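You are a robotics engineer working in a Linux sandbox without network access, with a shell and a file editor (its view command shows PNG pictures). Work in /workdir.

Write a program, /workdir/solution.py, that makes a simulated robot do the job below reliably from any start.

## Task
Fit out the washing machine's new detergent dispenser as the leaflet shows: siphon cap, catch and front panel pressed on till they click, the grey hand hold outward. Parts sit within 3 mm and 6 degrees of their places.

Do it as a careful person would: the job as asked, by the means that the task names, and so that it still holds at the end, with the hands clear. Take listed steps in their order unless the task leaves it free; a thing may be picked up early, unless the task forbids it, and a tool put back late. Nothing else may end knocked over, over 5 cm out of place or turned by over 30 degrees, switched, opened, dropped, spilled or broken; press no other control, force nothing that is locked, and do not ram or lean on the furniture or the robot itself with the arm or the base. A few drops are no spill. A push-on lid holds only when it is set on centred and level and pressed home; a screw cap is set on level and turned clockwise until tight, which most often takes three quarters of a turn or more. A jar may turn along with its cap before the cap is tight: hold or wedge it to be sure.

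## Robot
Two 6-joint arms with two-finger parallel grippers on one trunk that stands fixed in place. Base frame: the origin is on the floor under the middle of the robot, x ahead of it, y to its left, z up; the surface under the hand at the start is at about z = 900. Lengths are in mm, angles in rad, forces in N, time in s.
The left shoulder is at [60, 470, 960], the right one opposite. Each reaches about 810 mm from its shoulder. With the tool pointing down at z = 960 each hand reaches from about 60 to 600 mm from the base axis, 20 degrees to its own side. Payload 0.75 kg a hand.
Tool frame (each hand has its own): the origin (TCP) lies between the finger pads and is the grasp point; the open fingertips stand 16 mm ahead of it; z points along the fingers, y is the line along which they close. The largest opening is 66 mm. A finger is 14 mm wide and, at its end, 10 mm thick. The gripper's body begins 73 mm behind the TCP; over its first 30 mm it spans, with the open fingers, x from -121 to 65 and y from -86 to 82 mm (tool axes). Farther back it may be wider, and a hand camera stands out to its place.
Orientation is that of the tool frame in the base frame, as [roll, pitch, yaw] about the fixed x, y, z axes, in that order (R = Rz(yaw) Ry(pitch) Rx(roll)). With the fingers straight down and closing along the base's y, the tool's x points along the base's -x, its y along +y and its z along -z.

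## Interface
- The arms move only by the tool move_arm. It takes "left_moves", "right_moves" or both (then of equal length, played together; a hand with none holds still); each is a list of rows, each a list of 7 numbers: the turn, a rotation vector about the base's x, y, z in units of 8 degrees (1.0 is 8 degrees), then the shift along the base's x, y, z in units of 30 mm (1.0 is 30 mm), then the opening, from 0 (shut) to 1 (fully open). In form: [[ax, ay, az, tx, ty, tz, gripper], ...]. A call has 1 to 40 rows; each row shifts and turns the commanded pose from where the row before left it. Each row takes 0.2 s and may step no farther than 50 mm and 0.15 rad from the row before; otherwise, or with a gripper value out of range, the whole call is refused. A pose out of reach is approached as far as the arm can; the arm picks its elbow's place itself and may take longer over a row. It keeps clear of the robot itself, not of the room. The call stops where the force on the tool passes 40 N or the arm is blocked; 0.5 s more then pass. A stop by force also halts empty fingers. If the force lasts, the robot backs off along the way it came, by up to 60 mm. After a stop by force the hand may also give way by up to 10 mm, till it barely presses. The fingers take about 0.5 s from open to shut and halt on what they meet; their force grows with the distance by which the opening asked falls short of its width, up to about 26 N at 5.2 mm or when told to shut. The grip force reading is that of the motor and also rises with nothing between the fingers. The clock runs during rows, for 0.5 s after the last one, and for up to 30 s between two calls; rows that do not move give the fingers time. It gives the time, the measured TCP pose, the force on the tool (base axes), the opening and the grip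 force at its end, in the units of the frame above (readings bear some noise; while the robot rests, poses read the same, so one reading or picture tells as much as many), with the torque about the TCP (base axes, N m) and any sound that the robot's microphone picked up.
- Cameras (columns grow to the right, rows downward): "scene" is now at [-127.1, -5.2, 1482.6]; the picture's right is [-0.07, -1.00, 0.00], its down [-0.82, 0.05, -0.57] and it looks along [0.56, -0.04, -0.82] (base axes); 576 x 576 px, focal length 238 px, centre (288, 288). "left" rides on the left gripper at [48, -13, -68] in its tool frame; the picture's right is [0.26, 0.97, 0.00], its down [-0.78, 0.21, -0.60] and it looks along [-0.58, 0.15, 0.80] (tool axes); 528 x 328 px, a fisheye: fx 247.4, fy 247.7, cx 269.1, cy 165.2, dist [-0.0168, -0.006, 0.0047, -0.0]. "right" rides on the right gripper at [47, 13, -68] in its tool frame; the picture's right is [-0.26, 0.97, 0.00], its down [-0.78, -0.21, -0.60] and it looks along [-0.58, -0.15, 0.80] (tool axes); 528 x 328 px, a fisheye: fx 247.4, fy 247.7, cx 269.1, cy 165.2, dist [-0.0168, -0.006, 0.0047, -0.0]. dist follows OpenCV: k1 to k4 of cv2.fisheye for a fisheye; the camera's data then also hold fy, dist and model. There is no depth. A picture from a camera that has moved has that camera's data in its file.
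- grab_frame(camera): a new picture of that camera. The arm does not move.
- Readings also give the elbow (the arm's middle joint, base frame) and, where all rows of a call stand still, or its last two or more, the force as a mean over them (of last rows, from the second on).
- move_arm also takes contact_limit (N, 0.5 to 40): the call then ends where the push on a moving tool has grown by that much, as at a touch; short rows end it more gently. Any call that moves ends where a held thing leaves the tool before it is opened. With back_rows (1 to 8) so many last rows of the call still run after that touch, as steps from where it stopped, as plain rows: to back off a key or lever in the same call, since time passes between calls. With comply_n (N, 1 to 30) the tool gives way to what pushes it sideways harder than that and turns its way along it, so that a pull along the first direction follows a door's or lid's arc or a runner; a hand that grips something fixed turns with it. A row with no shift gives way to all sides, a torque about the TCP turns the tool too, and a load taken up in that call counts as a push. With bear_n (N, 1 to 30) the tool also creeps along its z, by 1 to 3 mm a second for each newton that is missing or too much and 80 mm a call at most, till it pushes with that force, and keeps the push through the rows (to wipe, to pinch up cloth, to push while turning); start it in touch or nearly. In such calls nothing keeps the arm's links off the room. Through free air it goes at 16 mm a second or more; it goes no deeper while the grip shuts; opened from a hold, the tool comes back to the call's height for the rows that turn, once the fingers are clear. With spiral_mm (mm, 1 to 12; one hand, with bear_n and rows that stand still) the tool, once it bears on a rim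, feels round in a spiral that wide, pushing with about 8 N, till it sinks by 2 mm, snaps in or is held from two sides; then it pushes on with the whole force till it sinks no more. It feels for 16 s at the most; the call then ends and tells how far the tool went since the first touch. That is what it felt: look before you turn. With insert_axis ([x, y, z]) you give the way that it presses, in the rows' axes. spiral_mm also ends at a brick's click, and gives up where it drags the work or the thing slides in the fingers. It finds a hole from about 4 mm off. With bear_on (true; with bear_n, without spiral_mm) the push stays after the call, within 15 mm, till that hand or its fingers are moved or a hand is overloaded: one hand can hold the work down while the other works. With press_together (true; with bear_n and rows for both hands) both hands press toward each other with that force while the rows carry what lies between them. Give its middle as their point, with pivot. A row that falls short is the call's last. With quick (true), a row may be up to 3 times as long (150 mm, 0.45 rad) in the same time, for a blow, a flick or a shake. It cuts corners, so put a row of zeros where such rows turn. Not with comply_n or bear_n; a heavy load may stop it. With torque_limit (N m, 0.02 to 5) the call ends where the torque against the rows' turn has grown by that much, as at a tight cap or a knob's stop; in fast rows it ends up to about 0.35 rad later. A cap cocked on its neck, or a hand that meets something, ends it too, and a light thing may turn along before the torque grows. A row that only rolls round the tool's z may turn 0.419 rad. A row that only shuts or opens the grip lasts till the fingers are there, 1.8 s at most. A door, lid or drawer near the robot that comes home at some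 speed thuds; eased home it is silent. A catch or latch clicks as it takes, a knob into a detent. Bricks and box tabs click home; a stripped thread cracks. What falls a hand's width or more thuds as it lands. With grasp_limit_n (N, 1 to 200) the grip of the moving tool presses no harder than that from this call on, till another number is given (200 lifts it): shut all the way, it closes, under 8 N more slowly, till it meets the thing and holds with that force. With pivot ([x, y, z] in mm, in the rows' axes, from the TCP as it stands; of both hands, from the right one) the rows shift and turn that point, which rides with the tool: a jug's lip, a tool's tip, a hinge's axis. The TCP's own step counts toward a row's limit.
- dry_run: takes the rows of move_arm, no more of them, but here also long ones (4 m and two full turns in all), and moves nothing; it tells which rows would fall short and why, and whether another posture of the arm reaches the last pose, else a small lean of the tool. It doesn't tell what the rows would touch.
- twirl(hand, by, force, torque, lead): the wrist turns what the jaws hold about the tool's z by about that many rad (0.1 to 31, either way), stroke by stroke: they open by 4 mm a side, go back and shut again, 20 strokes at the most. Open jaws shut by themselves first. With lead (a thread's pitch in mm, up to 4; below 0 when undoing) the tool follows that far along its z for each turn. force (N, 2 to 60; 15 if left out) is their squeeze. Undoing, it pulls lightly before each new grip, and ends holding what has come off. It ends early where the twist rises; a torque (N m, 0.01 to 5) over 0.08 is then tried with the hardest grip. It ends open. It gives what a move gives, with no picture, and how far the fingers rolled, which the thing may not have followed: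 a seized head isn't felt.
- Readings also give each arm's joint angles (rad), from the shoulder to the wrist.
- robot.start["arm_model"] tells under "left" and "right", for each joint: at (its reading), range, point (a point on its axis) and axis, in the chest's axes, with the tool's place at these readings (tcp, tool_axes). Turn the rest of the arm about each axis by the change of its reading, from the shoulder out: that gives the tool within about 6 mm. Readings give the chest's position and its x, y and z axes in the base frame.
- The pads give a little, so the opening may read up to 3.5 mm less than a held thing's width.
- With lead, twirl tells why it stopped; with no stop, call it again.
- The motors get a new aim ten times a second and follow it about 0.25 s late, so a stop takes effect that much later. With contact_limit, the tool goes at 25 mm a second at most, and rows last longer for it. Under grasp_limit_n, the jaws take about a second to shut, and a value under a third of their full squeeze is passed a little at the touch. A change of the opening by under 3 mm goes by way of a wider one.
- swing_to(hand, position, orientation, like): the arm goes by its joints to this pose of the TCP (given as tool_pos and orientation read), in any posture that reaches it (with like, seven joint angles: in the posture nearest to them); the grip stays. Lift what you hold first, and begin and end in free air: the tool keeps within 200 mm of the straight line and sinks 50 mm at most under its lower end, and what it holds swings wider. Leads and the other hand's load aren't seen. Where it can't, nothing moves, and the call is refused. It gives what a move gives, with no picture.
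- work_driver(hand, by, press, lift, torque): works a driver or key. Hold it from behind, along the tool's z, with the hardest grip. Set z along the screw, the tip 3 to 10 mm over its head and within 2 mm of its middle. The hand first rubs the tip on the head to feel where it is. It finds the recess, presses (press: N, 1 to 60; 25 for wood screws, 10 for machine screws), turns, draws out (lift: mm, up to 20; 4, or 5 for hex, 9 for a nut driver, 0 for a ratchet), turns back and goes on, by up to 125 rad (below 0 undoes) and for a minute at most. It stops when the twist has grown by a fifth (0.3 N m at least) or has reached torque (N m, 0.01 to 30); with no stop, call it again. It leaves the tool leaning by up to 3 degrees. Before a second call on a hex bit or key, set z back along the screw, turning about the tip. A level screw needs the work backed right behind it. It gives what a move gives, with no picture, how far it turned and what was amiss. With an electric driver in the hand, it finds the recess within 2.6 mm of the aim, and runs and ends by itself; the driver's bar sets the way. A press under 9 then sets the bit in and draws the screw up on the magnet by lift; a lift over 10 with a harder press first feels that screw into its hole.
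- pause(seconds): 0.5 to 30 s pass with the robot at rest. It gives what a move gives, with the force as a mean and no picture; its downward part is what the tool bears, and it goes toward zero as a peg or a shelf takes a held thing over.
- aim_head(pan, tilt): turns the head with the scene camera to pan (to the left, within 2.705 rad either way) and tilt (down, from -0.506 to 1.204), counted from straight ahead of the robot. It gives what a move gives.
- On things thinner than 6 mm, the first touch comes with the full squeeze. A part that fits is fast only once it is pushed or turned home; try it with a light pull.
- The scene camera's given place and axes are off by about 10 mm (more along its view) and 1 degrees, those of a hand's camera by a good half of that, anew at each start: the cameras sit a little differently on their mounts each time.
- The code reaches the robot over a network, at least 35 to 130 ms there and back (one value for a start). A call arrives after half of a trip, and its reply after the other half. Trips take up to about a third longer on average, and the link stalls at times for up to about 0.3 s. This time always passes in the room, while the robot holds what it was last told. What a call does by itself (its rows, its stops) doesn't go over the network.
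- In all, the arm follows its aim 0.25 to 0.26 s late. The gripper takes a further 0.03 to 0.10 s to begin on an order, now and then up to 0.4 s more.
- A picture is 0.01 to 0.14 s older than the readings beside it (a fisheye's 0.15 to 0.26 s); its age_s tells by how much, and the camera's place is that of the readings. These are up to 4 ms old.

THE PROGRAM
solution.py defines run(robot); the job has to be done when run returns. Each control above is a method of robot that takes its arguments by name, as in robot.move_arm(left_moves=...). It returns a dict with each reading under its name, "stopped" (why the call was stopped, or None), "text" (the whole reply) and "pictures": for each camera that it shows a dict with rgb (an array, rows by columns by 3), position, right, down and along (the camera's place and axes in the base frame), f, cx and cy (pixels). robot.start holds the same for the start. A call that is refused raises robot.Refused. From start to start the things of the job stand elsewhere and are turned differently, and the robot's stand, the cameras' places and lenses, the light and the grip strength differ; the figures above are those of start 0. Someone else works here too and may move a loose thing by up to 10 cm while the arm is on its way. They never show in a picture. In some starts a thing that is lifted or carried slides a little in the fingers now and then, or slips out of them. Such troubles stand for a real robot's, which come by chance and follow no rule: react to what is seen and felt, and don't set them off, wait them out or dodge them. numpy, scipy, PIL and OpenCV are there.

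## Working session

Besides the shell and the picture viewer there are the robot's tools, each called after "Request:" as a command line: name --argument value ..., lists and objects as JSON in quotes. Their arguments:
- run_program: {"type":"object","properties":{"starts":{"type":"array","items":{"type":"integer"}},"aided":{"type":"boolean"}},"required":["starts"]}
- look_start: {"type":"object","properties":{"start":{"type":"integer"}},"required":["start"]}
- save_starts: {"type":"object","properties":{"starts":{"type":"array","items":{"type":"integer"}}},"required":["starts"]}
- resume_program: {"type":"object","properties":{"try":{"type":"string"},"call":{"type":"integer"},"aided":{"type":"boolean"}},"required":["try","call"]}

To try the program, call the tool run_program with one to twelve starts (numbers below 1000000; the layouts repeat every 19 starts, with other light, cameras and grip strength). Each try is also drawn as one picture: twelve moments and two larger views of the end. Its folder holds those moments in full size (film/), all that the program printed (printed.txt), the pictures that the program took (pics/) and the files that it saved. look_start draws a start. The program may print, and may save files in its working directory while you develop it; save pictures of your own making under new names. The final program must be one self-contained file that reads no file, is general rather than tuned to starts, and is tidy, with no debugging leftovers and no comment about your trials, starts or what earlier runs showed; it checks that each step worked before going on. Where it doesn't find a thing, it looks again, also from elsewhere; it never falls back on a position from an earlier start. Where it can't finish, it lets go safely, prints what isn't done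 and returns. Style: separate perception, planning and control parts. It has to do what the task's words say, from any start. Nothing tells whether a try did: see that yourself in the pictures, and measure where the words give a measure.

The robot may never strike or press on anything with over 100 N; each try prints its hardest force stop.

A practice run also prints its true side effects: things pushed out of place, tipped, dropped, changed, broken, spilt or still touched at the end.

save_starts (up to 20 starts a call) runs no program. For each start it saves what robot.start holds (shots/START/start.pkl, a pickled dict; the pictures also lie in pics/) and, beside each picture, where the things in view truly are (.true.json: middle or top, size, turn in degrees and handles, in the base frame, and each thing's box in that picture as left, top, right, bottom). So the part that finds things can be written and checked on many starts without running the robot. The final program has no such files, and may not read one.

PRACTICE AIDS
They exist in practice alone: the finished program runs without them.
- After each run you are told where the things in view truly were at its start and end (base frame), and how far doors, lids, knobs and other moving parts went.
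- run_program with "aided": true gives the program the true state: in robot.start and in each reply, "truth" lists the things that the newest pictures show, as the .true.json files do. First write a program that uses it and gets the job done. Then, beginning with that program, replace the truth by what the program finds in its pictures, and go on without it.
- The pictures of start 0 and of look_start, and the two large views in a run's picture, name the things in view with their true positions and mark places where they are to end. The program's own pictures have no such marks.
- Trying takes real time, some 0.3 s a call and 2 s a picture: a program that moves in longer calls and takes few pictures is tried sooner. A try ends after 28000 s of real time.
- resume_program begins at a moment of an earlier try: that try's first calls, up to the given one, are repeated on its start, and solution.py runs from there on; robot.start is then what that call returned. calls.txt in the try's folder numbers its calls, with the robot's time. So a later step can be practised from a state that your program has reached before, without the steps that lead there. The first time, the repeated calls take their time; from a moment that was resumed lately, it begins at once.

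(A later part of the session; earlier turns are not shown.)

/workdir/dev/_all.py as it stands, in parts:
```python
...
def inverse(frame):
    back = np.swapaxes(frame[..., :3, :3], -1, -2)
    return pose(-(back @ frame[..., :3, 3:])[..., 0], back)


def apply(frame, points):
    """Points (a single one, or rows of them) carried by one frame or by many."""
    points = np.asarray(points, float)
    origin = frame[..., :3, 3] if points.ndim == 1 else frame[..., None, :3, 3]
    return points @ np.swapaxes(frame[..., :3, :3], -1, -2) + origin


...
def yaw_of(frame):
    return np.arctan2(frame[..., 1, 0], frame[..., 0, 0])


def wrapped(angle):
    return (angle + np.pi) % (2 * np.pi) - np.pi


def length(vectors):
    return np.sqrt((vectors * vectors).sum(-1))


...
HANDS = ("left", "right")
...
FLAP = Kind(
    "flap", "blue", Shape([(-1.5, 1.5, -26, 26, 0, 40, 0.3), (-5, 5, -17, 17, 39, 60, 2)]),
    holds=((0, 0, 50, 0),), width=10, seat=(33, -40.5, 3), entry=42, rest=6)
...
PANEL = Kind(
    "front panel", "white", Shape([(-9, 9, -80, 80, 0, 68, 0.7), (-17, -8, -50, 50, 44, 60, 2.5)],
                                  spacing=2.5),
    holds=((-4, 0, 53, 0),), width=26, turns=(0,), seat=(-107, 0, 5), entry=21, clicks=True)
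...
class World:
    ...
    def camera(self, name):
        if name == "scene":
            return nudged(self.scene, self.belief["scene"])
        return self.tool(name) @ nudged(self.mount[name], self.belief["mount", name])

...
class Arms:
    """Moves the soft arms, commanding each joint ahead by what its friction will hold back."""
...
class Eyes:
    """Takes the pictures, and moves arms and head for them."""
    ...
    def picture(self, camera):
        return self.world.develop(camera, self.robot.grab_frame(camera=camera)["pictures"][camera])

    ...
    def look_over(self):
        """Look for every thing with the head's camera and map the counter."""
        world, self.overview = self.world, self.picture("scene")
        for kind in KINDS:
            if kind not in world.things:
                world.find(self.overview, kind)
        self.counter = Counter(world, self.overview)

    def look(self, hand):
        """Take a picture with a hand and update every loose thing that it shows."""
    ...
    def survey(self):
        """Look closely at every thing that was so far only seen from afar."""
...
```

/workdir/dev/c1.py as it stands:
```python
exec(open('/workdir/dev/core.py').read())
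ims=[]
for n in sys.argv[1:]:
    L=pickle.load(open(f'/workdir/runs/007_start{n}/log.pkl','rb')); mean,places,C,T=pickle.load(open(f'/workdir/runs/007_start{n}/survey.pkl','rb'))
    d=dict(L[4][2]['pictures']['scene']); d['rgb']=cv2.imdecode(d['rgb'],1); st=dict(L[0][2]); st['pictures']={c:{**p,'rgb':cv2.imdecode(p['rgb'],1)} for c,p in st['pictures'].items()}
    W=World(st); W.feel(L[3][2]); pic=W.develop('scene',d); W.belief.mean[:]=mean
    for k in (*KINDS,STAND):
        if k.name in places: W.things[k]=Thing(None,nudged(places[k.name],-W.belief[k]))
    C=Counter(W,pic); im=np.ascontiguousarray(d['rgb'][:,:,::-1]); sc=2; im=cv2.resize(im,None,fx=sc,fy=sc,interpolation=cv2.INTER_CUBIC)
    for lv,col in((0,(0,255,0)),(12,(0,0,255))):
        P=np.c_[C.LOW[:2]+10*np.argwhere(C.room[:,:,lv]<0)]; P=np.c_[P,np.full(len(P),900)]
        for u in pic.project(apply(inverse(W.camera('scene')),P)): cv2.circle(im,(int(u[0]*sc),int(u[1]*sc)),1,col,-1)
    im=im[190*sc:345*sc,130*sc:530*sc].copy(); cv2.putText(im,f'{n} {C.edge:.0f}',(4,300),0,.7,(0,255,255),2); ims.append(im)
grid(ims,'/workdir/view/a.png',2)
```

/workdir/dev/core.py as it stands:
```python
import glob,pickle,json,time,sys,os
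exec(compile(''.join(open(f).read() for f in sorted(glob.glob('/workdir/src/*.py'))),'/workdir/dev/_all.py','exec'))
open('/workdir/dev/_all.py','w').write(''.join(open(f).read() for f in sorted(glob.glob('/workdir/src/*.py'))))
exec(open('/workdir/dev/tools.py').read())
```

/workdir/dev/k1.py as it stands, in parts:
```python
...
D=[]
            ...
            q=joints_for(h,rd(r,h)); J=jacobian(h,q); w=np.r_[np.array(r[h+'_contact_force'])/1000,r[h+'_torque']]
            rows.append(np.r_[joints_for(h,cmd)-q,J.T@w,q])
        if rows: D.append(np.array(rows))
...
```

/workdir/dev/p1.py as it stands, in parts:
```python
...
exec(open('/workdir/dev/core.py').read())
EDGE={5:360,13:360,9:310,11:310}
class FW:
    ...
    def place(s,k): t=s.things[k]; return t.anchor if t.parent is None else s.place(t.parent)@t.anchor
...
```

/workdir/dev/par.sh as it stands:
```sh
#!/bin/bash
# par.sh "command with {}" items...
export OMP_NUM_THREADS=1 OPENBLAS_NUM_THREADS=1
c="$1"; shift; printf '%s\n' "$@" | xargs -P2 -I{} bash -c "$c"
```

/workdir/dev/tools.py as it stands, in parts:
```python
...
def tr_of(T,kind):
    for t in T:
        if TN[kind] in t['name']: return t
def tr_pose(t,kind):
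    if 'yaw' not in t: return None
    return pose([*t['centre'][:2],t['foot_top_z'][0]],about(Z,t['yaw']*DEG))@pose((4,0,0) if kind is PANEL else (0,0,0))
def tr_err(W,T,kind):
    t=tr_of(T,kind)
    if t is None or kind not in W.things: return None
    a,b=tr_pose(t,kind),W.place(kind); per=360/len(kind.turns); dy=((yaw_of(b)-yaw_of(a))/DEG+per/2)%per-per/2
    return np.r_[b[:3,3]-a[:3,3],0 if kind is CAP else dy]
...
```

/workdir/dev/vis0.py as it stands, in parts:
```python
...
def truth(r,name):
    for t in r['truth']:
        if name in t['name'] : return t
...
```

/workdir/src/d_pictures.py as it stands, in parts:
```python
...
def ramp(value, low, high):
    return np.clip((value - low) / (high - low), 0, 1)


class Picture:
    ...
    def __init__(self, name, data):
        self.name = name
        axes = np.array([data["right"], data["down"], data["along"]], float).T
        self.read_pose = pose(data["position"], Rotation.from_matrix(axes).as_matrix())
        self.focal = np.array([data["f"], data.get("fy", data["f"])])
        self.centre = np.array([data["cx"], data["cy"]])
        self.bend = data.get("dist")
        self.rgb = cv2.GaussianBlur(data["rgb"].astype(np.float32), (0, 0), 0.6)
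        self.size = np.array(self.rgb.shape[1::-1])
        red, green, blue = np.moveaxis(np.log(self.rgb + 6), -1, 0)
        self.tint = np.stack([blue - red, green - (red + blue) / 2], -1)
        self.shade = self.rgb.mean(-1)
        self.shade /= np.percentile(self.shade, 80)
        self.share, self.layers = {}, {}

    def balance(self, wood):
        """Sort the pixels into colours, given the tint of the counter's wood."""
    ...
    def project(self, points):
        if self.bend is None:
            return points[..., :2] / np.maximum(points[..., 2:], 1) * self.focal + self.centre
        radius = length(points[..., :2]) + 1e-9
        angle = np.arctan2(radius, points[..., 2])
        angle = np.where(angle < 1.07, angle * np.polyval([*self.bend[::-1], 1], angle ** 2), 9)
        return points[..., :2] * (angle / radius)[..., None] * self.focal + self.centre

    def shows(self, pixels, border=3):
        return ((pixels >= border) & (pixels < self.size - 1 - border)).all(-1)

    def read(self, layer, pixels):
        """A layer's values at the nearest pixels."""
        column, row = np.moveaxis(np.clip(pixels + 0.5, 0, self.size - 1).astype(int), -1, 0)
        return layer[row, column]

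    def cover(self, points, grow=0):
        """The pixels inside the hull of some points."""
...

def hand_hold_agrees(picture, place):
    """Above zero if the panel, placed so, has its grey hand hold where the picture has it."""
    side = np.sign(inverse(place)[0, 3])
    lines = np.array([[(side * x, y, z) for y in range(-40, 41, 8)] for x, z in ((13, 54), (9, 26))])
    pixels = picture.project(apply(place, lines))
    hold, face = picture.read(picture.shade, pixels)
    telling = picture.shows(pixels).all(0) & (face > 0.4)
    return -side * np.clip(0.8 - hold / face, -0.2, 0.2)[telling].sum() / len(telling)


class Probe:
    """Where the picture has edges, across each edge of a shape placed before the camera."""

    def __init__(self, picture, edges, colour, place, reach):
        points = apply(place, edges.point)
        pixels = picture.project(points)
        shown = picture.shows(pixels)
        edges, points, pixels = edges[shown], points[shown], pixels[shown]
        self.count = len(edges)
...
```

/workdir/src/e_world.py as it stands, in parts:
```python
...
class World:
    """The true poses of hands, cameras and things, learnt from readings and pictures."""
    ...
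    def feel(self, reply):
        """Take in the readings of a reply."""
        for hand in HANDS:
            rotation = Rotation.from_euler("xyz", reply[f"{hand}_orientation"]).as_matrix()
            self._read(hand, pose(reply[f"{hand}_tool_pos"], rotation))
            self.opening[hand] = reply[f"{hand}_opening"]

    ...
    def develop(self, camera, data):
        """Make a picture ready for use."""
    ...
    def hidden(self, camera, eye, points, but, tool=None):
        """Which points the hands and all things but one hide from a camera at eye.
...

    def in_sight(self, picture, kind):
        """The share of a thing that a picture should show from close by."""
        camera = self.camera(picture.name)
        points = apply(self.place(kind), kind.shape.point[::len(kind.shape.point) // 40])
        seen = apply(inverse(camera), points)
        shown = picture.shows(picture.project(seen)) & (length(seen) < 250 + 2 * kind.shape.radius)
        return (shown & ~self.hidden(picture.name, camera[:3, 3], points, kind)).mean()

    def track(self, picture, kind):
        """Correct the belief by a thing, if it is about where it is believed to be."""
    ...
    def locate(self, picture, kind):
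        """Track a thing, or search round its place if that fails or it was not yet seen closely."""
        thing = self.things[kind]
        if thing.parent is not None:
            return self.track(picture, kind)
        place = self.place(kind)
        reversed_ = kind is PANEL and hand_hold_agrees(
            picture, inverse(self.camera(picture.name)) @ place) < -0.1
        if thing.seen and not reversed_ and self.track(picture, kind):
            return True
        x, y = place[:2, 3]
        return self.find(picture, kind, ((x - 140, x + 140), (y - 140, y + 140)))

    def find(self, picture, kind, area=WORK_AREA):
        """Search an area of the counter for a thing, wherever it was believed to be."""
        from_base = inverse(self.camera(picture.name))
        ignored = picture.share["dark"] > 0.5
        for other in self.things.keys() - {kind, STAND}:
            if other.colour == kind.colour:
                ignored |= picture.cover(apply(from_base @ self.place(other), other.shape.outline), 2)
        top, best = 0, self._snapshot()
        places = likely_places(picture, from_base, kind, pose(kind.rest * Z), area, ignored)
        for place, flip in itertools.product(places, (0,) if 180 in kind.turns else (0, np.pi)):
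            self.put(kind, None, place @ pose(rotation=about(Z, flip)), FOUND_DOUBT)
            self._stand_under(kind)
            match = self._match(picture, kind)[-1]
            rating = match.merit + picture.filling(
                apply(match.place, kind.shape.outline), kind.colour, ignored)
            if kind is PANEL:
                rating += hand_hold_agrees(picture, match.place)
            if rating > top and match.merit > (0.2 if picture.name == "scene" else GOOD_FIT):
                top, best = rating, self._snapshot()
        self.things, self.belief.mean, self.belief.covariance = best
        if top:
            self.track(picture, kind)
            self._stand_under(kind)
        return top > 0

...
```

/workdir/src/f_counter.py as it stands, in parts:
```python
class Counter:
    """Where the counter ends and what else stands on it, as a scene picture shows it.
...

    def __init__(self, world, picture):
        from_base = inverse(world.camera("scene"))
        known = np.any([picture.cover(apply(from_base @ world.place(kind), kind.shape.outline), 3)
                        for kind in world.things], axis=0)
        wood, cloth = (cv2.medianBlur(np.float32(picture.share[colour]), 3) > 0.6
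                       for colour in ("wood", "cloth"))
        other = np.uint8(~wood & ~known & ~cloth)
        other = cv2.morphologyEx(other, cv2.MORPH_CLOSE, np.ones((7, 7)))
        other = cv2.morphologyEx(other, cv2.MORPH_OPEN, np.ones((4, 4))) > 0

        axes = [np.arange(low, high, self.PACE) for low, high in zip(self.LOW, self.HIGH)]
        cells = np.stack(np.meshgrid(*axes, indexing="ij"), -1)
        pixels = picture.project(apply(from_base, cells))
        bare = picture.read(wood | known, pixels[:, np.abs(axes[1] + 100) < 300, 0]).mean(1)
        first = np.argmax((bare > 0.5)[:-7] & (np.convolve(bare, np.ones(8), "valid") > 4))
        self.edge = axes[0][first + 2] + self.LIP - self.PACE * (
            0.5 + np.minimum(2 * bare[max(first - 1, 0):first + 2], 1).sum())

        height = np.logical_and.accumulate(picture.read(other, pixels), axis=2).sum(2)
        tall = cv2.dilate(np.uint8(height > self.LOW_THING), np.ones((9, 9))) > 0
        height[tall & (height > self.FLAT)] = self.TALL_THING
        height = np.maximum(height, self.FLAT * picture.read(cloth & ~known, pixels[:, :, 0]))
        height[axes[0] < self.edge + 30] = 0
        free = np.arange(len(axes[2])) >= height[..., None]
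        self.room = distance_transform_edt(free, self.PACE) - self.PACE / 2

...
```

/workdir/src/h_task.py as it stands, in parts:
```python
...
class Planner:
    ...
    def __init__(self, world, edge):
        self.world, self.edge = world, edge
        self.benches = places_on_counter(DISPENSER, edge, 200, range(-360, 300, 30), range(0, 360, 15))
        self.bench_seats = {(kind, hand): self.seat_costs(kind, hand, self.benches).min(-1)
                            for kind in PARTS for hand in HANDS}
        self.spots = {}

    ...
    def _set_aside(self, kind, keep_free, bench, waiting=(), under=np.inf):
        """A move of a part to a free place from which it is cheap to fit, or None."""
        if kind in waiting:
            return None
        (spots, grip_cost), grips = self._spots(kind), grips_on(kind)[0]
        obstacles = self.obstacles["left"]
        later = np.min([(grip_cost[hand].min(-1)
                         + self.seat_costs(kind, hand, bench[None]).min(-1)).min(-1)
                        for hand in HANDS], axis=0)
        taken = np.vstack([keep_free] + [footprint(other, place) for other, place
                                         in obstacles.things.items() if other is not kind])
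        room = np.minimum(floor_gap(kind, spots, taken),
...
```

View /workdir/view/a.png

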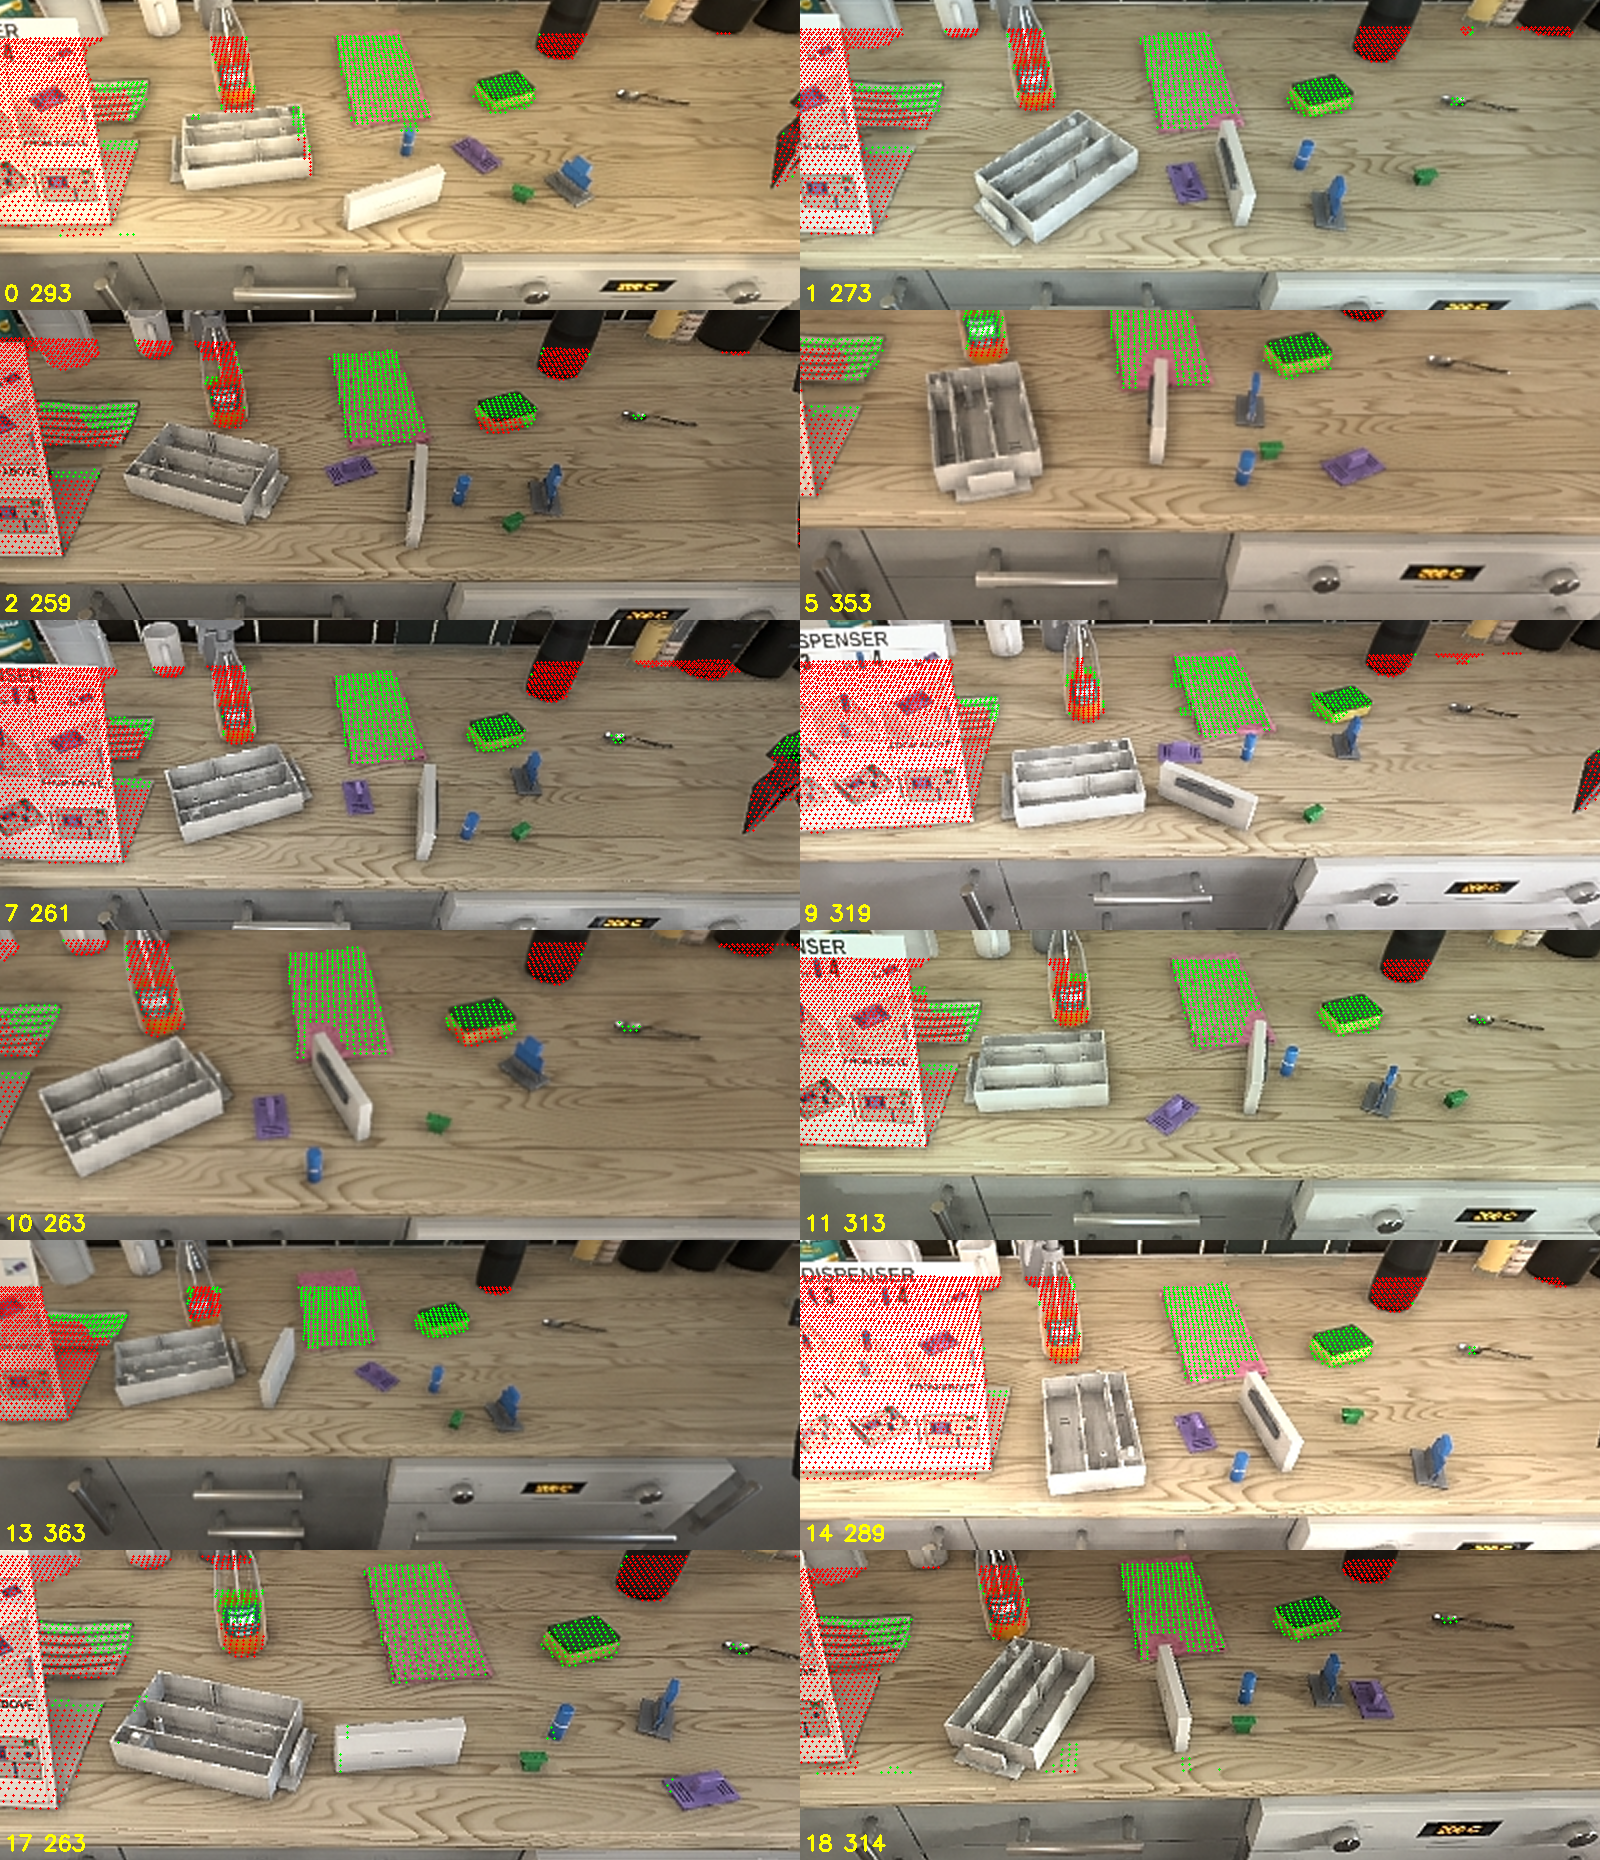

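```bash
cd /workdir && python3 - <<'E'
s=open('src/f_counter.py').read()
s=s.replace('''    def __init__(self, world, picture):
        from_base = inverse(world.camera("scene"))
        known = np.any([picture.cover(apply(from_base @ world.place(kind), kind.shape.outline), 3)
                        for kind in world.things], axis=0)
        wood, cloth = (cv2.medianBlur(np.float32(picture.share[colour]), 3) > 0.6
                       for colour in ("wood", "cloth"))
        other = np.uint8(~wood & ~known & ~cloth)
        other = cv2.morphologyEx(other, cv2.MORPH_CLOSE, np.ones((7, 7)))
        other = cv2.morphologyEx(other, cv2.MORPH_OPEN, np.ones((4, 4))) > 0
''','''    def __init__(self, world, picture):
        from_base = inverse(world.camera("scene"))
        for kind in world.things:
            picture.explained |= picture.cover(
                apply(from_base @ world.place(kind), kind.shape.outline), 4)
        known = picture.explained
        wood, cloth = (cv2.medianBlur(np.float32(picture.share[colour]), 3)
                       for colour in ("wood", "cloth"))
        other, wood, cloth = np.uint8((wood + cloth < 0.35) & ~known), wood > 0.6, cloth > 0.6
        for step, size in ((cv2.MORPH_OPEN, 3), (cv2.MORPH_CLOSE, 7), (cv2.MORPH_OPEN, 5)):
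            other = cv2.morphologyEx(other, step, np.ones((size, size)))
        other = (other > 0) & ~known
''')
open('src/f_counter.py','w').write(s)
s=open('src/d_pictures.py').read()
s=s.replace("        self.share, self.layers = {}, {}\n","        self.share, self.layers = {}, {}\n        self.explained = np.zeros(self.shade.shape, bool)  # pixels of the job's own things\n")
open('src/d_pictures.py','w').write(s)
s=open('src/h_task.py').read()
s=s.replace("        if kind in waiting:\n","        if kind in waiting or kind is FLAP:  # the flap can't stand without its stand\n")
open('src/h_task.py','w').write(s)
s=open('dev/c1.py').read()
s=s.replace("C=Counter(W,pic);","C=Counter(W,pic); pickle.dump((mean,places,vars(C),T),open(f'/workdir/runs/007_start{n}/survey.pkl','wb'));")
open('dev/c1.py','w').write(s)
E
python3 dev/c1.py 0 1 2 5 7 9 10 11 13 14 17 18; python3 -c "
import cv2; a=cv2.imread('/workdir/view/a.png'); cv2.imwrite('/workdir/view/a.png',cv2.resize(a,None,fx=.6,fy=.6,interpolation=cv2.INTER_AREA))"; sed -i 's/EDGE={5:360,13:360,9:310,11:310}/EDGE={5:360,13:360,9:310,11:310,18:310,16:310}/' dev/p1.py;  time dev/par.sh "python3 dev/p1.py {}" $(seq 0 18)
```

```text
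1 2s | R>cov 0° 1.1/1.7 | R>fro 0° 1.3/2.0 | L>dis 24° 1.8/1.1 | Rfla 0° 1.9/1.6 | Rsip 0° 1.5/1.6 | Rcov 12° 1.8/1.4 | Rcat 0° 1.9/1.5 | Rfro 24° 2.0/1.1
0 2s | R>fro 0° 1.4/1.4 | R>sip 12° 1.3/1.9 | R>dis 48° 1.1/2.2 | Rfla 0° 1.9/1.5 | Rsip 0° 1.8/1.5 | Rcov 12° 1.7/1.3 | Rcat 0° 2.0/1.4 | Rfro 24° 1.0/1.0
3 1s | L>fro 24° 1.1/2.0 | L>dis 36° 1.7/1.2 | Rfla 24° 2.1/1.3 | Rsip 12° 1.5/1.2 | Rcov 36° 2.0/1.1 | Rcat 24° 2.0/1.2 | Lfro 24° 2.0/1.3
2 2s | R>cov 24° 0.8/1.7 | R>fro 0° 1.4/2.2 | L>dis 12° 1.6/1.2 | Rfla 24° 2.1/1.1 | Rsip 24° 1.7/1.2 | Rcov 12° 1.5/1.5 | Rcat 24° 2.0/1.3 | Rfro 0° 2.2/1.6
4 1s | R>cov 12° 1.0/1.6 | R>fro 0° 1.3/1.8 | L>dis 36° 1.8/1.1 | Rfla 0° 2.0/1.7 | Rsip 0° 1.5/1.7 | Rcov 12° 1.6/1.5 | Rcat 0° 2.0/1.6 | Rfro 12° 1.6/1.1
5 1s | R>sip 0° 1.3/1.9 | R>cat 12° 1.4/1.4 | R>fro 48° 1.1/1.6 | L>dis 36° 1.2/1.1 | Rfla 24° 1.1/1.7 | Rsip 12° 2.0/1.5 | Rcov 24° 1.7/1.2 | Rcat 12° 1.4/1.2 | Rfro 36° 1.5/1.0
6 2s | L>fro 0° 0.9/1.3 | L>dis 12° 1.7/1.3 | Rfla 24° 2.0/1.2 | Rsip 12° 1.3/1.3 | Rcov 36° 1.7/1.1 | Rcat 24° 1.9/1.3 | Lfro 12° 1.5/1.6
7 2s | R>cov 12° 1.1/1.8 | L>dis 12° 1.7/1.4 | Rfla 36° 2.0/1.1 | Rsip 36° 2.0/1.4 | Rcov 12° 1.8/1.4 | Rcat 24° 2.1/1.1 | Rfro 0° 1.5/1.5
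8 2s | L>fro 24° 1.2/1.7 | R>cat 0° 1.5/1.7 | L>dis 12° 1.8/1.3 | Rfla 24° 1.7/1.2 | Rsip 12° 1.2/1.3 | Rcov 36° 1.7/1.2 | Rcat 24° 1.9/1.3 | Lfro 12° 1.5/1.3
9 2s | R>cov 24° 0.9/1.8 | R>fro 0° 1.3/2.0 | R>dis 36° 1.3/2.1 | Rfla 12° 1.4/1.7 | Rsip 12° 1.3/1.7 | Rcov 12° 1.7/1.3 | Rcat 12° 1.9/1.4 | Rfro 24° 1.8/1.1
11 2s | R>cov 0° 0.9/1.8 | L>dis 36° 1.0/1.3 | Rfla 24° 1.9/1.2 | Rsip 12° 1.2/1.4 | Rcov 24° 2.1/1.1 | Rcat 0° 1.7/1.4 | Rfro 36° 1.6/1.0
10 2s | R>cov 48° 1.0/2.5 | R>cat 0° 1.5/1.8 | R>fro 24° 1.1/1.9 | L>dis 48° 2.5/0.9 | Rfla 12° 1.5/1.3 | Rsip 12° 1.2/1.3 | Rcov 0° 2.2/1.6 | Rcat 12° 1.8/1.4 | Rfro 0° 1.6/1.8
12 1s | R>fro 12° 1.3/1.9 | L>dis 24° 1.6/1.2 | Rfla 12° 2.2/1.4 | Rsip 12° 1.6/1.3 | Rcov 24° 1.6/1.0 | Rcat 24° 1.7/1.1 | Rfro 48° 2.0/1.1
13 2s | R>cov 24° 1.1/1.4 | L>fro 36° 1.1/1.7 | L>dis 24° 1.6/1.1 | Rfla 36° 2.2/0.9 | Rsip 36° 1.6/1.2 | Rcov 24° 1.4/1.3 | Rcat 36° 1.9/1.2 | R>dis 48° 1.3/1.0 | Lfro 12° 1.9/1.1
14 1s | R>cov 12° 1.4/1.6 | L>dis 24° 1.3/1.2 | Rfla 36° 2.5/1.3 | Rsip 24° 1.9/1.2 | Rcov 12° 1.6/1.2 | Rcat 24° 1.9/1.2 | Rfro 12° 1.3/1.5
15 2s | R>fro 12° 1.4/2.0 | R>dis 24° 1.2/1.8 | Rfla 12° 1.8/1.3 | Rsip 12° 1.4/1.6 | Rcov 12° 1.6/1.3 | Rcat 12° 2.2/1.7 | Rfro 24° 2.1/1.2
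16 2s | R>sip 24° 1.3/1.6 | R>fro 36° 1.0/1.4 | L>dis 24° 1.6/1.2 | Rfla 36° 1.9/1.3 | Rsip 12° 1.6/1.3 | Rcov 36° 1.9/1.1 | Rcat 12° 1.4/1.3 | Rfro 48° 1.6/1.2
17 2s | R>fro 12° 1.4/2.1 | R>dis 36° 1.1/2.0 | Rfla 12° 1.8/1.3 | Rsip 12° 1.8/1.3 | Rcov 0° 2.2/1.6 | Rcat 12° 1.8/1.4 | Rfro 0° 2.0/1.7
18 2s | R>fro 24° 1.1/1.7 3s | R>sip 12° 1.3/2.0 | R>cat 0° 1.4/2.0 | R>fro 0° 1.7/1.9 | L>dis 36° 1.9/1.3 | Rfla 12° 1.5/1.6 | Rsip 0° 2.0/1.4 | Rcov 12° 1.8/1.2 | Rcat 0° 2.0/1.3 | Rfro 36° 2.3/1.1
real	1m26.107s
user	2m10.669s
sys	0m12.821s
```

View /workdir/view/a.png

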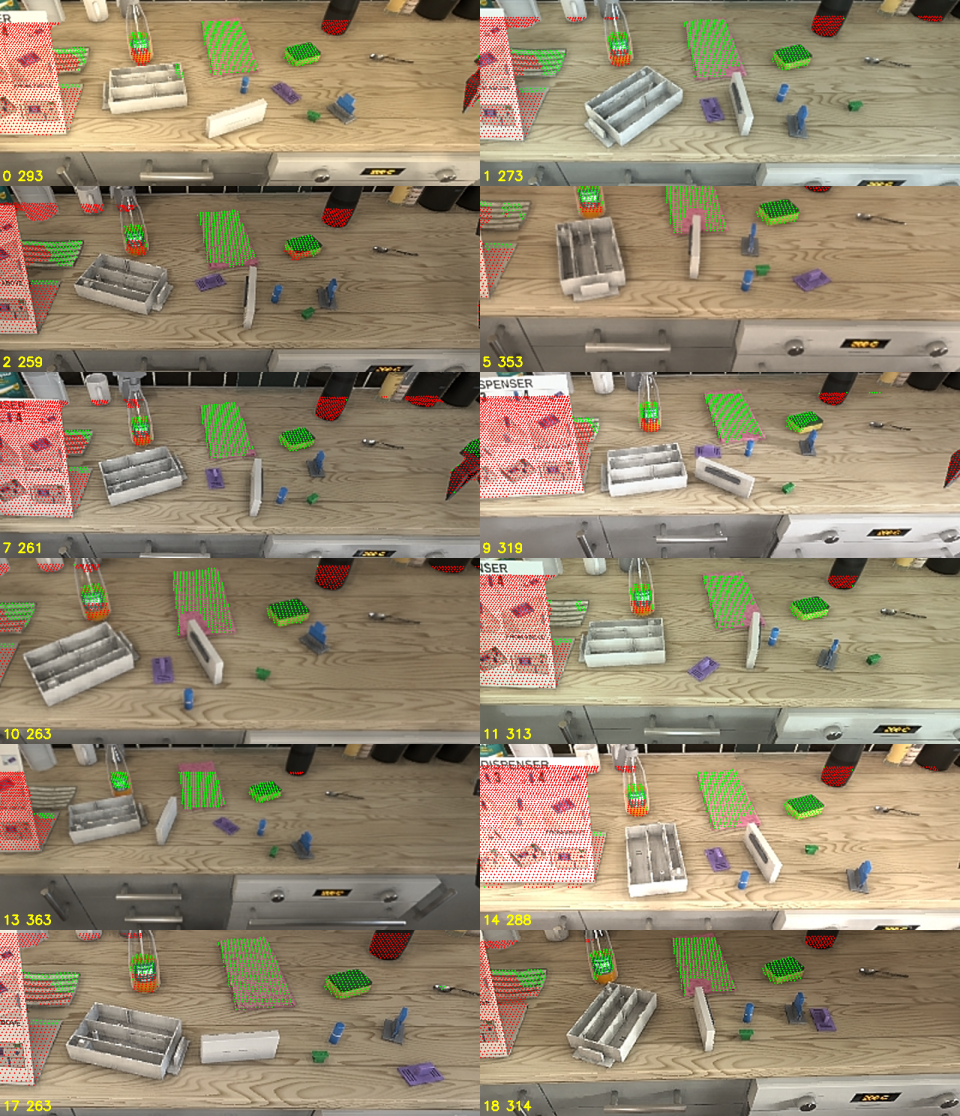

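```bash
cd /workdir && python3 - <<'E'
s=open('src/f_counter.py').read()
a=s.index('        wood, cloth = (cv2.medianBlur'); b=s.index('\n        axes = [')
s=s[:a]+'''        wood, cloth = (cv2.medianBlur(np.float32(picture.share[colour]), 3)
                       for colour in ("wood", "cloth"))
        plainly = cv2.erode(np.uint8((wood + cloth < 0.35) & ~known), np.ones((4, 4))) > 0
        wood, cloth = wood > 0.6, cloth > 0.6
        other = cv2.morphologyEx(np.uint8(~wood & ~cloth & ~known), cv2.MORPH_CLOSE, np.ones((7, 7)))
        other = cv2.morphologyEx(other, cv2.MORPH_OPEN, np.ones((4, 4))) > 0
        other &= (cv2.dilate(np.uint8(plainly), np.ones((25, 13))) > 0) & ~known
'''+s[b:]
open('src/f_counter.py','w').write(s)
E
python3 dev/c1.py 0 1 2 5 7 9 10 11 13 14 17 18; python3 -c "
import cv2; a=cv2.imread('/workdir/view/a.png'); cv2.imwrite('/workdir/view/a.png',cv2.resize(a,None,fx=.6,fy=.6,interpolation=cv2.INTER_AREA))"
```

```text
(no output)
```

View /workdir/view/a.png

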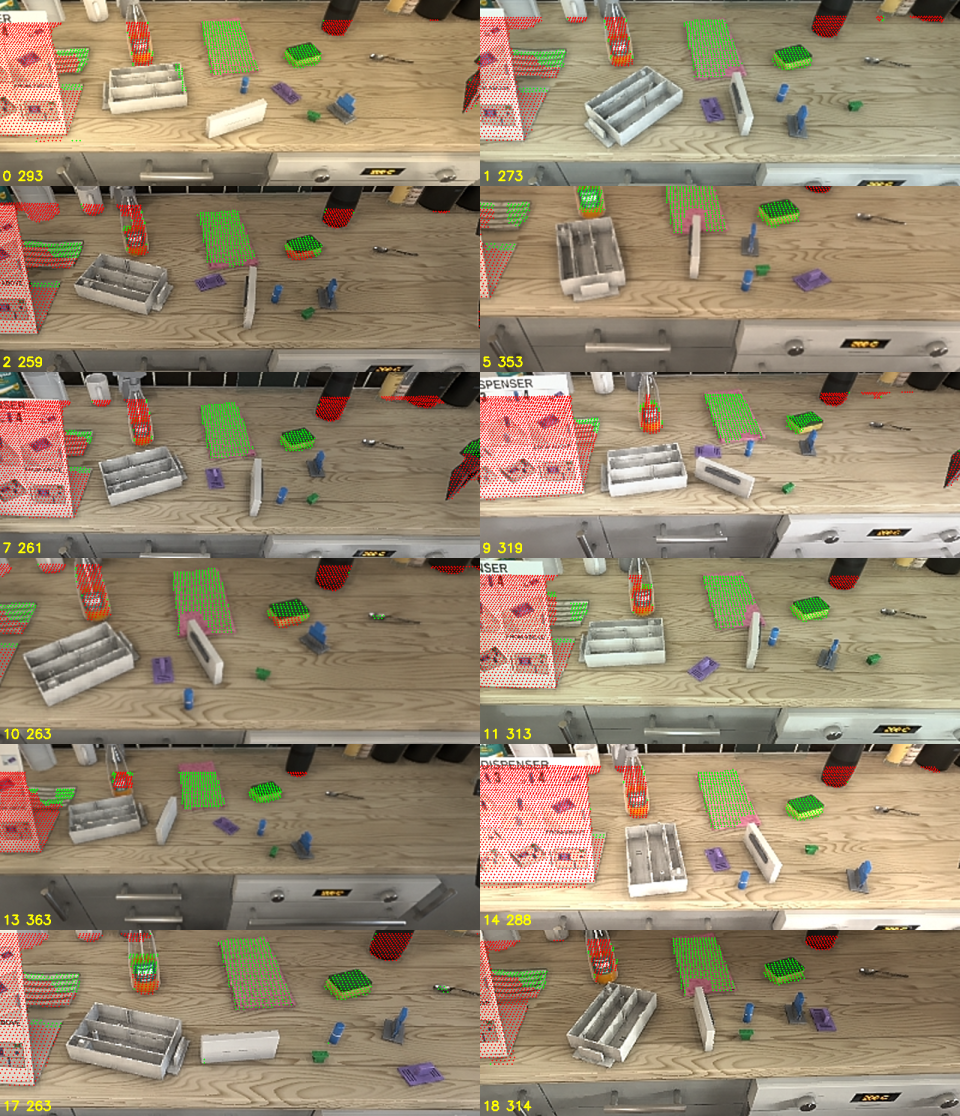

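```bash
cd /workdir && python3 - <<'E'
s=open('src/d_pictures.py').read()
a=s.index('def hand_hold_agrees'); b=s.index('class Probe')
s=s[:a]+'''def hand_hold_agrees(picture, place, hidden):
    """Up to 1 if the panel, placed so, has its grey hand hold where the picture has it, and
    down to -1 if that is on the other side. hidden tells which points other things hide."""
    eye, vote = inverse(place)[:3, 3], 0.0
    for side in (-1, 1):
        facing = side * eye[0] > 0.3 * eye[2]
        if side * eye[0] < -0.12 * eye[2]:
            continue
        spots = ((13.5, 55), (9, 20)) if facing else ((13, 57), (0, 68))
        lines = apply(place, np.array([[(side * x, y, z) for y in range(-42, 43, 6)] for x, z in spots]))
        pixels = picture.project(lines)
        hold, white = picture.read(picture.shade, pixels)
        telling = (picture.shows(pixels) & ~hidden(lines.reshape(-1, 3)).reshape(2, -1)).all(0)
        grey = ramp(-hold / (white + 0.01), -0.85, -0.65) * (1 - picture.read(picture.share["wood"], pixels[0]))
        vote -= side * (2 * grey - 1)[telling & (white > 0.3)].sum() / len(telling)
    return np.clip(vote, -1, 1)


'''+s[b:]
open('src/d_pictures.py','w').write(s)
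s=open('src/e_world.py').read()
s=s.replace('''        reversed_ = kind is PANEL and hand_hold_agrees(
            picture, inverse(self.camera(picture.name)) @ place) < -0.1
        if thing.seen and not reversed_ and self.track(picture, kind):
            return True
''','''        if thing.seen and self.track(picture, kind):
            return True
''')
s=s.replace('''            if kind is PANEL:
                rating += hand_hold_agrees(picture, match.place)
''','''            if kind is PANEL:
                rating += 0.2 * self._hand_hold(picture, match)
''')
s=s.replace('''    def in_sight(self''','''    def _hand_hold(self, picture, match):
        camera = self.camera(picture.name)
        return hand_hold_agrees(picture, match.place, lambda points: self.hidden(
            picture.name, camera[:3, 3], apply(camera, points), PANEL))

    def in_sight(self''')
open('src/e_world.py','w').write(s)
E
cat > dev/job2r.py <<'E'
def job(robot):
    world=World(robot.start); arms=Arms(robot,world); eyes=Eyes(robot,world,arms); L=robot.robot.L; out=[]
    for h in HANDS: world.develop(h,robot.start['pictures'][h])
    h0=World._hand_hold; T=list(robot.truth.values())
    def hh(self,pic,ma):
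        v=h0(self,pic,ma); P=self.camera(pic.name)@ma.place; t=tr_pose(tr_of(list(robot.truth.values()),PANEL),PANEL); d=wrapped(yaw_of(P)-yaw_of(t)); e=inverse(ma.place)[:3,3]
        if length((P-t)[:2,3])<60 and abs(np.sin(d))<.3 and ma.quality>.4: out.append(f"{pic.name[0]}{'T' if abs(d)<1 else 'F'} x/z={e[0]/e[2]:.2f} q={ma.quality:.2f} v={v:.1f}")
        return v
    World._hand_hold=hh
    for name,k,_ in L[1:]:
        if name!='grab_frame': world.feel(getattr(robot,name)(**k))
        elif k['camera']=='scene': eyes.look_over(); rough={k:world.place(k) for k in world.things}
        else: eyes.look(k['camera'])
    print('RESULT',RUN[-8:],' | '.join(out),tr_err(world,robot.truth.values(),PANEL).round())
E
dev/par.sh "python3 dev/replay.py 007_start{} dev/job2r.py | grep -E 'RESULT|Error'" 0 1 2 5 7 9 10 11 13 14 17 18
```

```text
RESULT 7_start1 sF x/z=0.36 q=0.84 v=-1.0 | sT x/z=-0.36 q=0.89 v=0.9 | sF x/z=0.35 q=0.83 v=-1.0 | sT x/z=-0.35 q=0.90 v=1.0 | rF x/z=-0.22 q=0.85 v=-1.0 | rT x/z=0.22 q=0.87 v=1.0 | rF x/z=-0.22 q=0.85 v=-1.0 | rT x/z=0.22 q=0.86 v=1.0 | rF x/z=-0.22 q=0.64 v=-1.0 | rT x/z=0.20 q=0.69 v=1.0 [-2.  5. -0.  1.]
RESULT 7_start0 sF x/z=-0.68 q=0.91 v=-1.0 | sT x/z=0.68 q=0.90 v=1.0 | rF x/z=-0.45 q=0.89 v=-0.7 | rT x/z=0.45 q=0.86 v=0.7 | rF x/z=-0.45 q=0.90 v=-0.7 | rT x/z=0.45 q=0.86 v=0.7 | rF x/z=-0.46 q=0.70 v=-1.0 | rT x/z=0.49 q=0.69 v=1.0 [-3.  3. -0. -0.]
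RESULT 7_start2 sF x/z=0.09 q=0.72 v=-1.0 | sT x/z=-0.10 q=0.84 v=1.0 | rF x/z=-0.38 q=0.84 v=-1.0 | rT x/z=0.35 q=0.86 v=1.0 | rF x/z=-0.37 q=0.71 v=-1.0 | rT x/z=0.35 q=0.86 v=1.0 | rF x/z=-0.36 q=0.69 v=-1.0 | rT x/z=0.34 q=0.59 v=1.0 [13. -7. -0. -4.]
RESULT 7_start5 sF x/z=0.04 q=0.76 v=-1.0 | sT x/z=-0.04 q=0.84 v=1.0 | rF x/z=-0.53 q=0.87 v=-1.0 | rT x/z=0.50 q=0.79 v=1.0 | rF x/z=-0.57 q=0.74 v=-1.0 | rT x/z=0.53 q=0.80 v=1.0 | rF x/z=-0.53 q=0.87 v=-1.0 | rT x/z=0.50 q=0.79 v=1.0 [-2. -0. -0. -0.]
RESULT 7_start7 sT x/z=0.15 q=0.85 v=0.4 | sF x/z=-0.15 q=0.90 v=-0.4 | sT x/z=0.14 q=0.84 v=0.4 | sF x/z=-0.14 q=0.82 v=-0.4 | sT x/z=0.16 q=0.85 v=0.4 | sF x/z=-0.16 q=0.76 v=-0.4 | rT x/z=-0.29 q=0.92 v=1.0 | rF x/z=0.28 q=0.75 v=-1.0 | rT x/z=-0.29 q=0.91 v=1.0 | rF x/z=0.32 q=0.62 v=-0.7 | rT x/z=-0.31 q=0.78 v=0.7 | rF x/z=0.39 q=0.67 v=-1.0 [13. -7. -0. -3.]
RESULT 7_start9 sF x/z=0.90 q=0.89 v=-1.0 | sT x/z=-0.90 q=0.88 v=1.0 | rF x/z=0.31 q=0.67 v=-1.0 | rT x/z=-0.33 q=0.78 v=1.0 | rF x/z=0.43 q=0.62 v=-1.0 | rT x/z=-0.34 q=0.54 v=0.6 | rF x/z=0.27 q=0.45 v=-0.1 | rT x/z=-0.34 q=0.49 v=0.3 [-2.  2.  0.  0.]
RESULT _start10 sF x/z=0.43 q=0.87 v=-1.0 | sT x/z=-0.43 q=0.90 v=1.0 | sF x/z=0.42 q=0.87 v=-1.0 | sT x/z=-0.42 q=0.90 v=1.0 | rF x/z=-0.07 q=0.71 v=-1.0 | rT x/z=0.07 q=0.91 v=1.0 | rF x/z=-0.10 q=0.73 v=-1.0 | rT x/z=0.07 q=0.90 v=1.0 | rT x/z=0.09 q=0.72 v=0.8 [ 1.  3.  0. -0.]
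RESULT _start11 sT x/z=0.14 q=0.85 v=0.4 | sF x/z=-0.14 q=0.87 v=-0.5 | sT x/z=0.12 q=0.82 v=0.5 | sF x/z=-0.12 q=0.82 v=-0.5 | rT x/z=-0.60 q=0.93 v=0.5 | rF x/z=0.58 q=0.89 v=-0.6 [-0. -2. -0.  0.]
RESULT _start13 sF x/z=-0.39 q=0.91 v=-1.0 | sT x/z=0.38 q=0.89 v=1.0 | sF x/z=-0.35 q=0.70 v=-1.0 | sT x/z=0.35 q=0.74 v=1.0 | sF x/z=-0.39 q=0.91 v=-1.0 | sT x/z=0.39 q=0.88 v=1.0 | lF x/z=0.82 q=0.78 v=-1.0 | lT x/z=-0.83 q=0.77 v=1.0 [ 9.  5. -0.  3.]
RESULT _start14 sF x/z=0.61 q=0.91 v=-1.0 | sT x/z=-0.61 q=0.90 v=1.0 | sF x/z=0.59 q=0.90 v=-1.0 | sT x/z=-0.59 q=0.90 v=1.0 | sF x/z=0.63 q=0.90 v=-1.0 | sT x/z=-0.63 q=0.90 v=1.0 | rF x/z=0.06 q=0.65 v=-1.0 | rT x/z=-0.09 q=0.88 v=1.0 | rF x/z=0.10 q=0.60 v=-1.0 | rT x/z=-0.09 q=0.88 v=1.0 | rT x/z=-0.08 q=0.45 v=1.0 [ 1.  7. -0.  1.]
RESULT _start17 sF x/z=-0.82 q=0.90 v=-1.0 | sT x/z=0.82 q=0.90 v=1.0 | lF x/z=-0.37 q=0.81 v=-0.1 | lT x/z=0.34 q=0.73 v=0.1 | lF x/z=-0.35 q=0.78 v=-0.1 | lF x/z=-0.35 q=0.59 v=-0.5 | lT x/z=0.35 q=0.51 v=0.5 [-14.  -5.   0. 178.]
RESULT _start18 sT x/z=0.25 q=0.89 v=0.3 | sF x/z=-0.24 q=0.92 v=-0.2 | sT x/z=0.26 q=0.89 v=0.3 | sF x/z=-0.25 q=0.92 v=-0.3 | rT x/z=-0.57 q=0.78 v=0.5 | rF x/z=0.55 q=0.80 v=-0.5 | rT x/z=-0.57 q=0.94 v=0.9 | rF x/z=0.55 q=0.92 v=-0.9 [ 7. -1. -0. -0.]
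```

```bash
cd /workdir && sed -i "s|rows.append(np.r_\[joints_for(h,cmd)-q,J.T@w,q\])|T,el,wr=chain(h,q); J[:3]+=np.cross(J[3:].T,wr-T[:3,3]).T; rows.append(np.r_[joints_for(h,cmd)-q,-(J.T@(w*[1,1,1,0,0,0]))[:3],-(J.T@w)[3:],q])|" dev/k1.py && sed -i '$d' dev/k1.py && cat >> dev/k1.py <<'E'
print(np.c_[D[5][:,:6]*1e3,D[5][:,6:]]); print(np.c_[D[9][:,:6]*1e3,D[9][:,6:]])
E
python3 dev/k1.py
```

```text
0 K -1.4 corr -0.06 lag sd mrad 9.6 res 0.235 tau sd 0.236 mean lag -1.5
1 K 135.4 corr 0.91 lag sd mrad 12.3 res 0.757 tau sd 1.833 mean lag -0.3
2 K 55.1 corr 0.66 lag sd mrad 18.6 res 1.158 tau sd 1.545 mean lag 2.9
3 K 2.9 corr 0.17 lag sd mrad 4.6 res 0.077 tau sd 0.078 mean lag 1.1
4 K 4.9 corr 0.11 lag sd mrad 7.5 res 0.332 tau sd 0.334 mean lag -3.6
5 K -0.5 corr -0.12 lag sd mrad 9.6 res 0.039 tau sd 0.039 mean lag -1.1
[[ 11.49  -5.47  20.09  -3.4   -7.73  16.35  -0.16  -0.66   2.35   0.01  -0.37   0.07  -0.36  -0.74   1.96   0.     1.91   0.84]
 [  5.99  17.5  -26.19  -1.09   6.06   3.43   0.35   2.49  -1.9   -0.1   -0.42  -0.06   0.91   0.17   1.48  -0.     1.51   0.64]
 [  5.87  19.13 -28.27  -1.91   2.29   8.69  -0.5    2.33  -2.12   0.09  -0.41  -0.04   0.5    0.3    1.36   0.03   1.49   0.61]
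 [ 11.06  11.15 -23.24  -3.88  12.35   7.68   0.03   1.39  -2.59  -0.1    0.44   0.04   0.65   0.44   1.08   0.02   1.62   0.67]
 [  5.66  -9.9   -6.4    3.11  -0.74  12.58  -0.09  -2.53   2.21   0.07  -0.44  -0.01   0.33  -0.08   1.72   0.02   1.48   0.96]
 [ 13.78 -15.53  21.87  -0.43   2.03  20.41  -0.25  -2.11   1.43   0.06   0.42  -0.04  -0.38  -0.73   1.95   0.03   1.88   0.97]]
[[ 23.78  11.82  28.25  -0.97 -18.22  25.51  -0.3    0.8    0.39   0.09  -0.36  -0.06  -0.38  -0.76   1.95   0.     1.91   1.05]
 [  7.19  21.08 -21.01 -15.89  -1.73  -5.09   0.24   2.23  -1.49  -0.11  -0.39  -0.01   0.89   0.55   0.8    0.01   1.82   0.37]
 [  4.51 -16.16   8.78 -10.66 -11.77   6.43  -0.27  -3.27   1.83  -0.08  -0.4   -0.     0.47   0.29   1.26  -0.04   1.59   0.59]
 [ 22.68 -11.14  38.14  -5.45 -12.9   22.22  -0.32  -1.61   1.62   0.1    0.36  -0.07  -0.36  -0.72   1.93  -0.04   1.9    0.62]]
[[ 16.05  -4.48  12.93  -2.34  -3.16  10.33   0.22  -0.86   1.25   0.14   0.06  -0.06  -0.36  -0.74   1.96   0.     1.9   -0.66]
 [-14.06   7.01 -23.6   16.19   5.94  -8.23  -0.05   2.18  -1.17  -0.11  -0.1    0.05   0.61   0.56   0.77  -0.02   1.83   0.52]
 [ -6.2  -40.55   2.63  14.47 -10.12 -13.23   0.37  -3.75   1.61  -0.1   -0.44  -0.05   0.86   0.36   1.21  -0.12   1.27   0.46]
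 [-29.4  -13.03  12.74  17.84  -0.86 -23.91  -0.12  -2.2    1.1    0.1    0.43  -0.03  -0.34  -0.75   1.97   0.01   1.87   0.51]]
```

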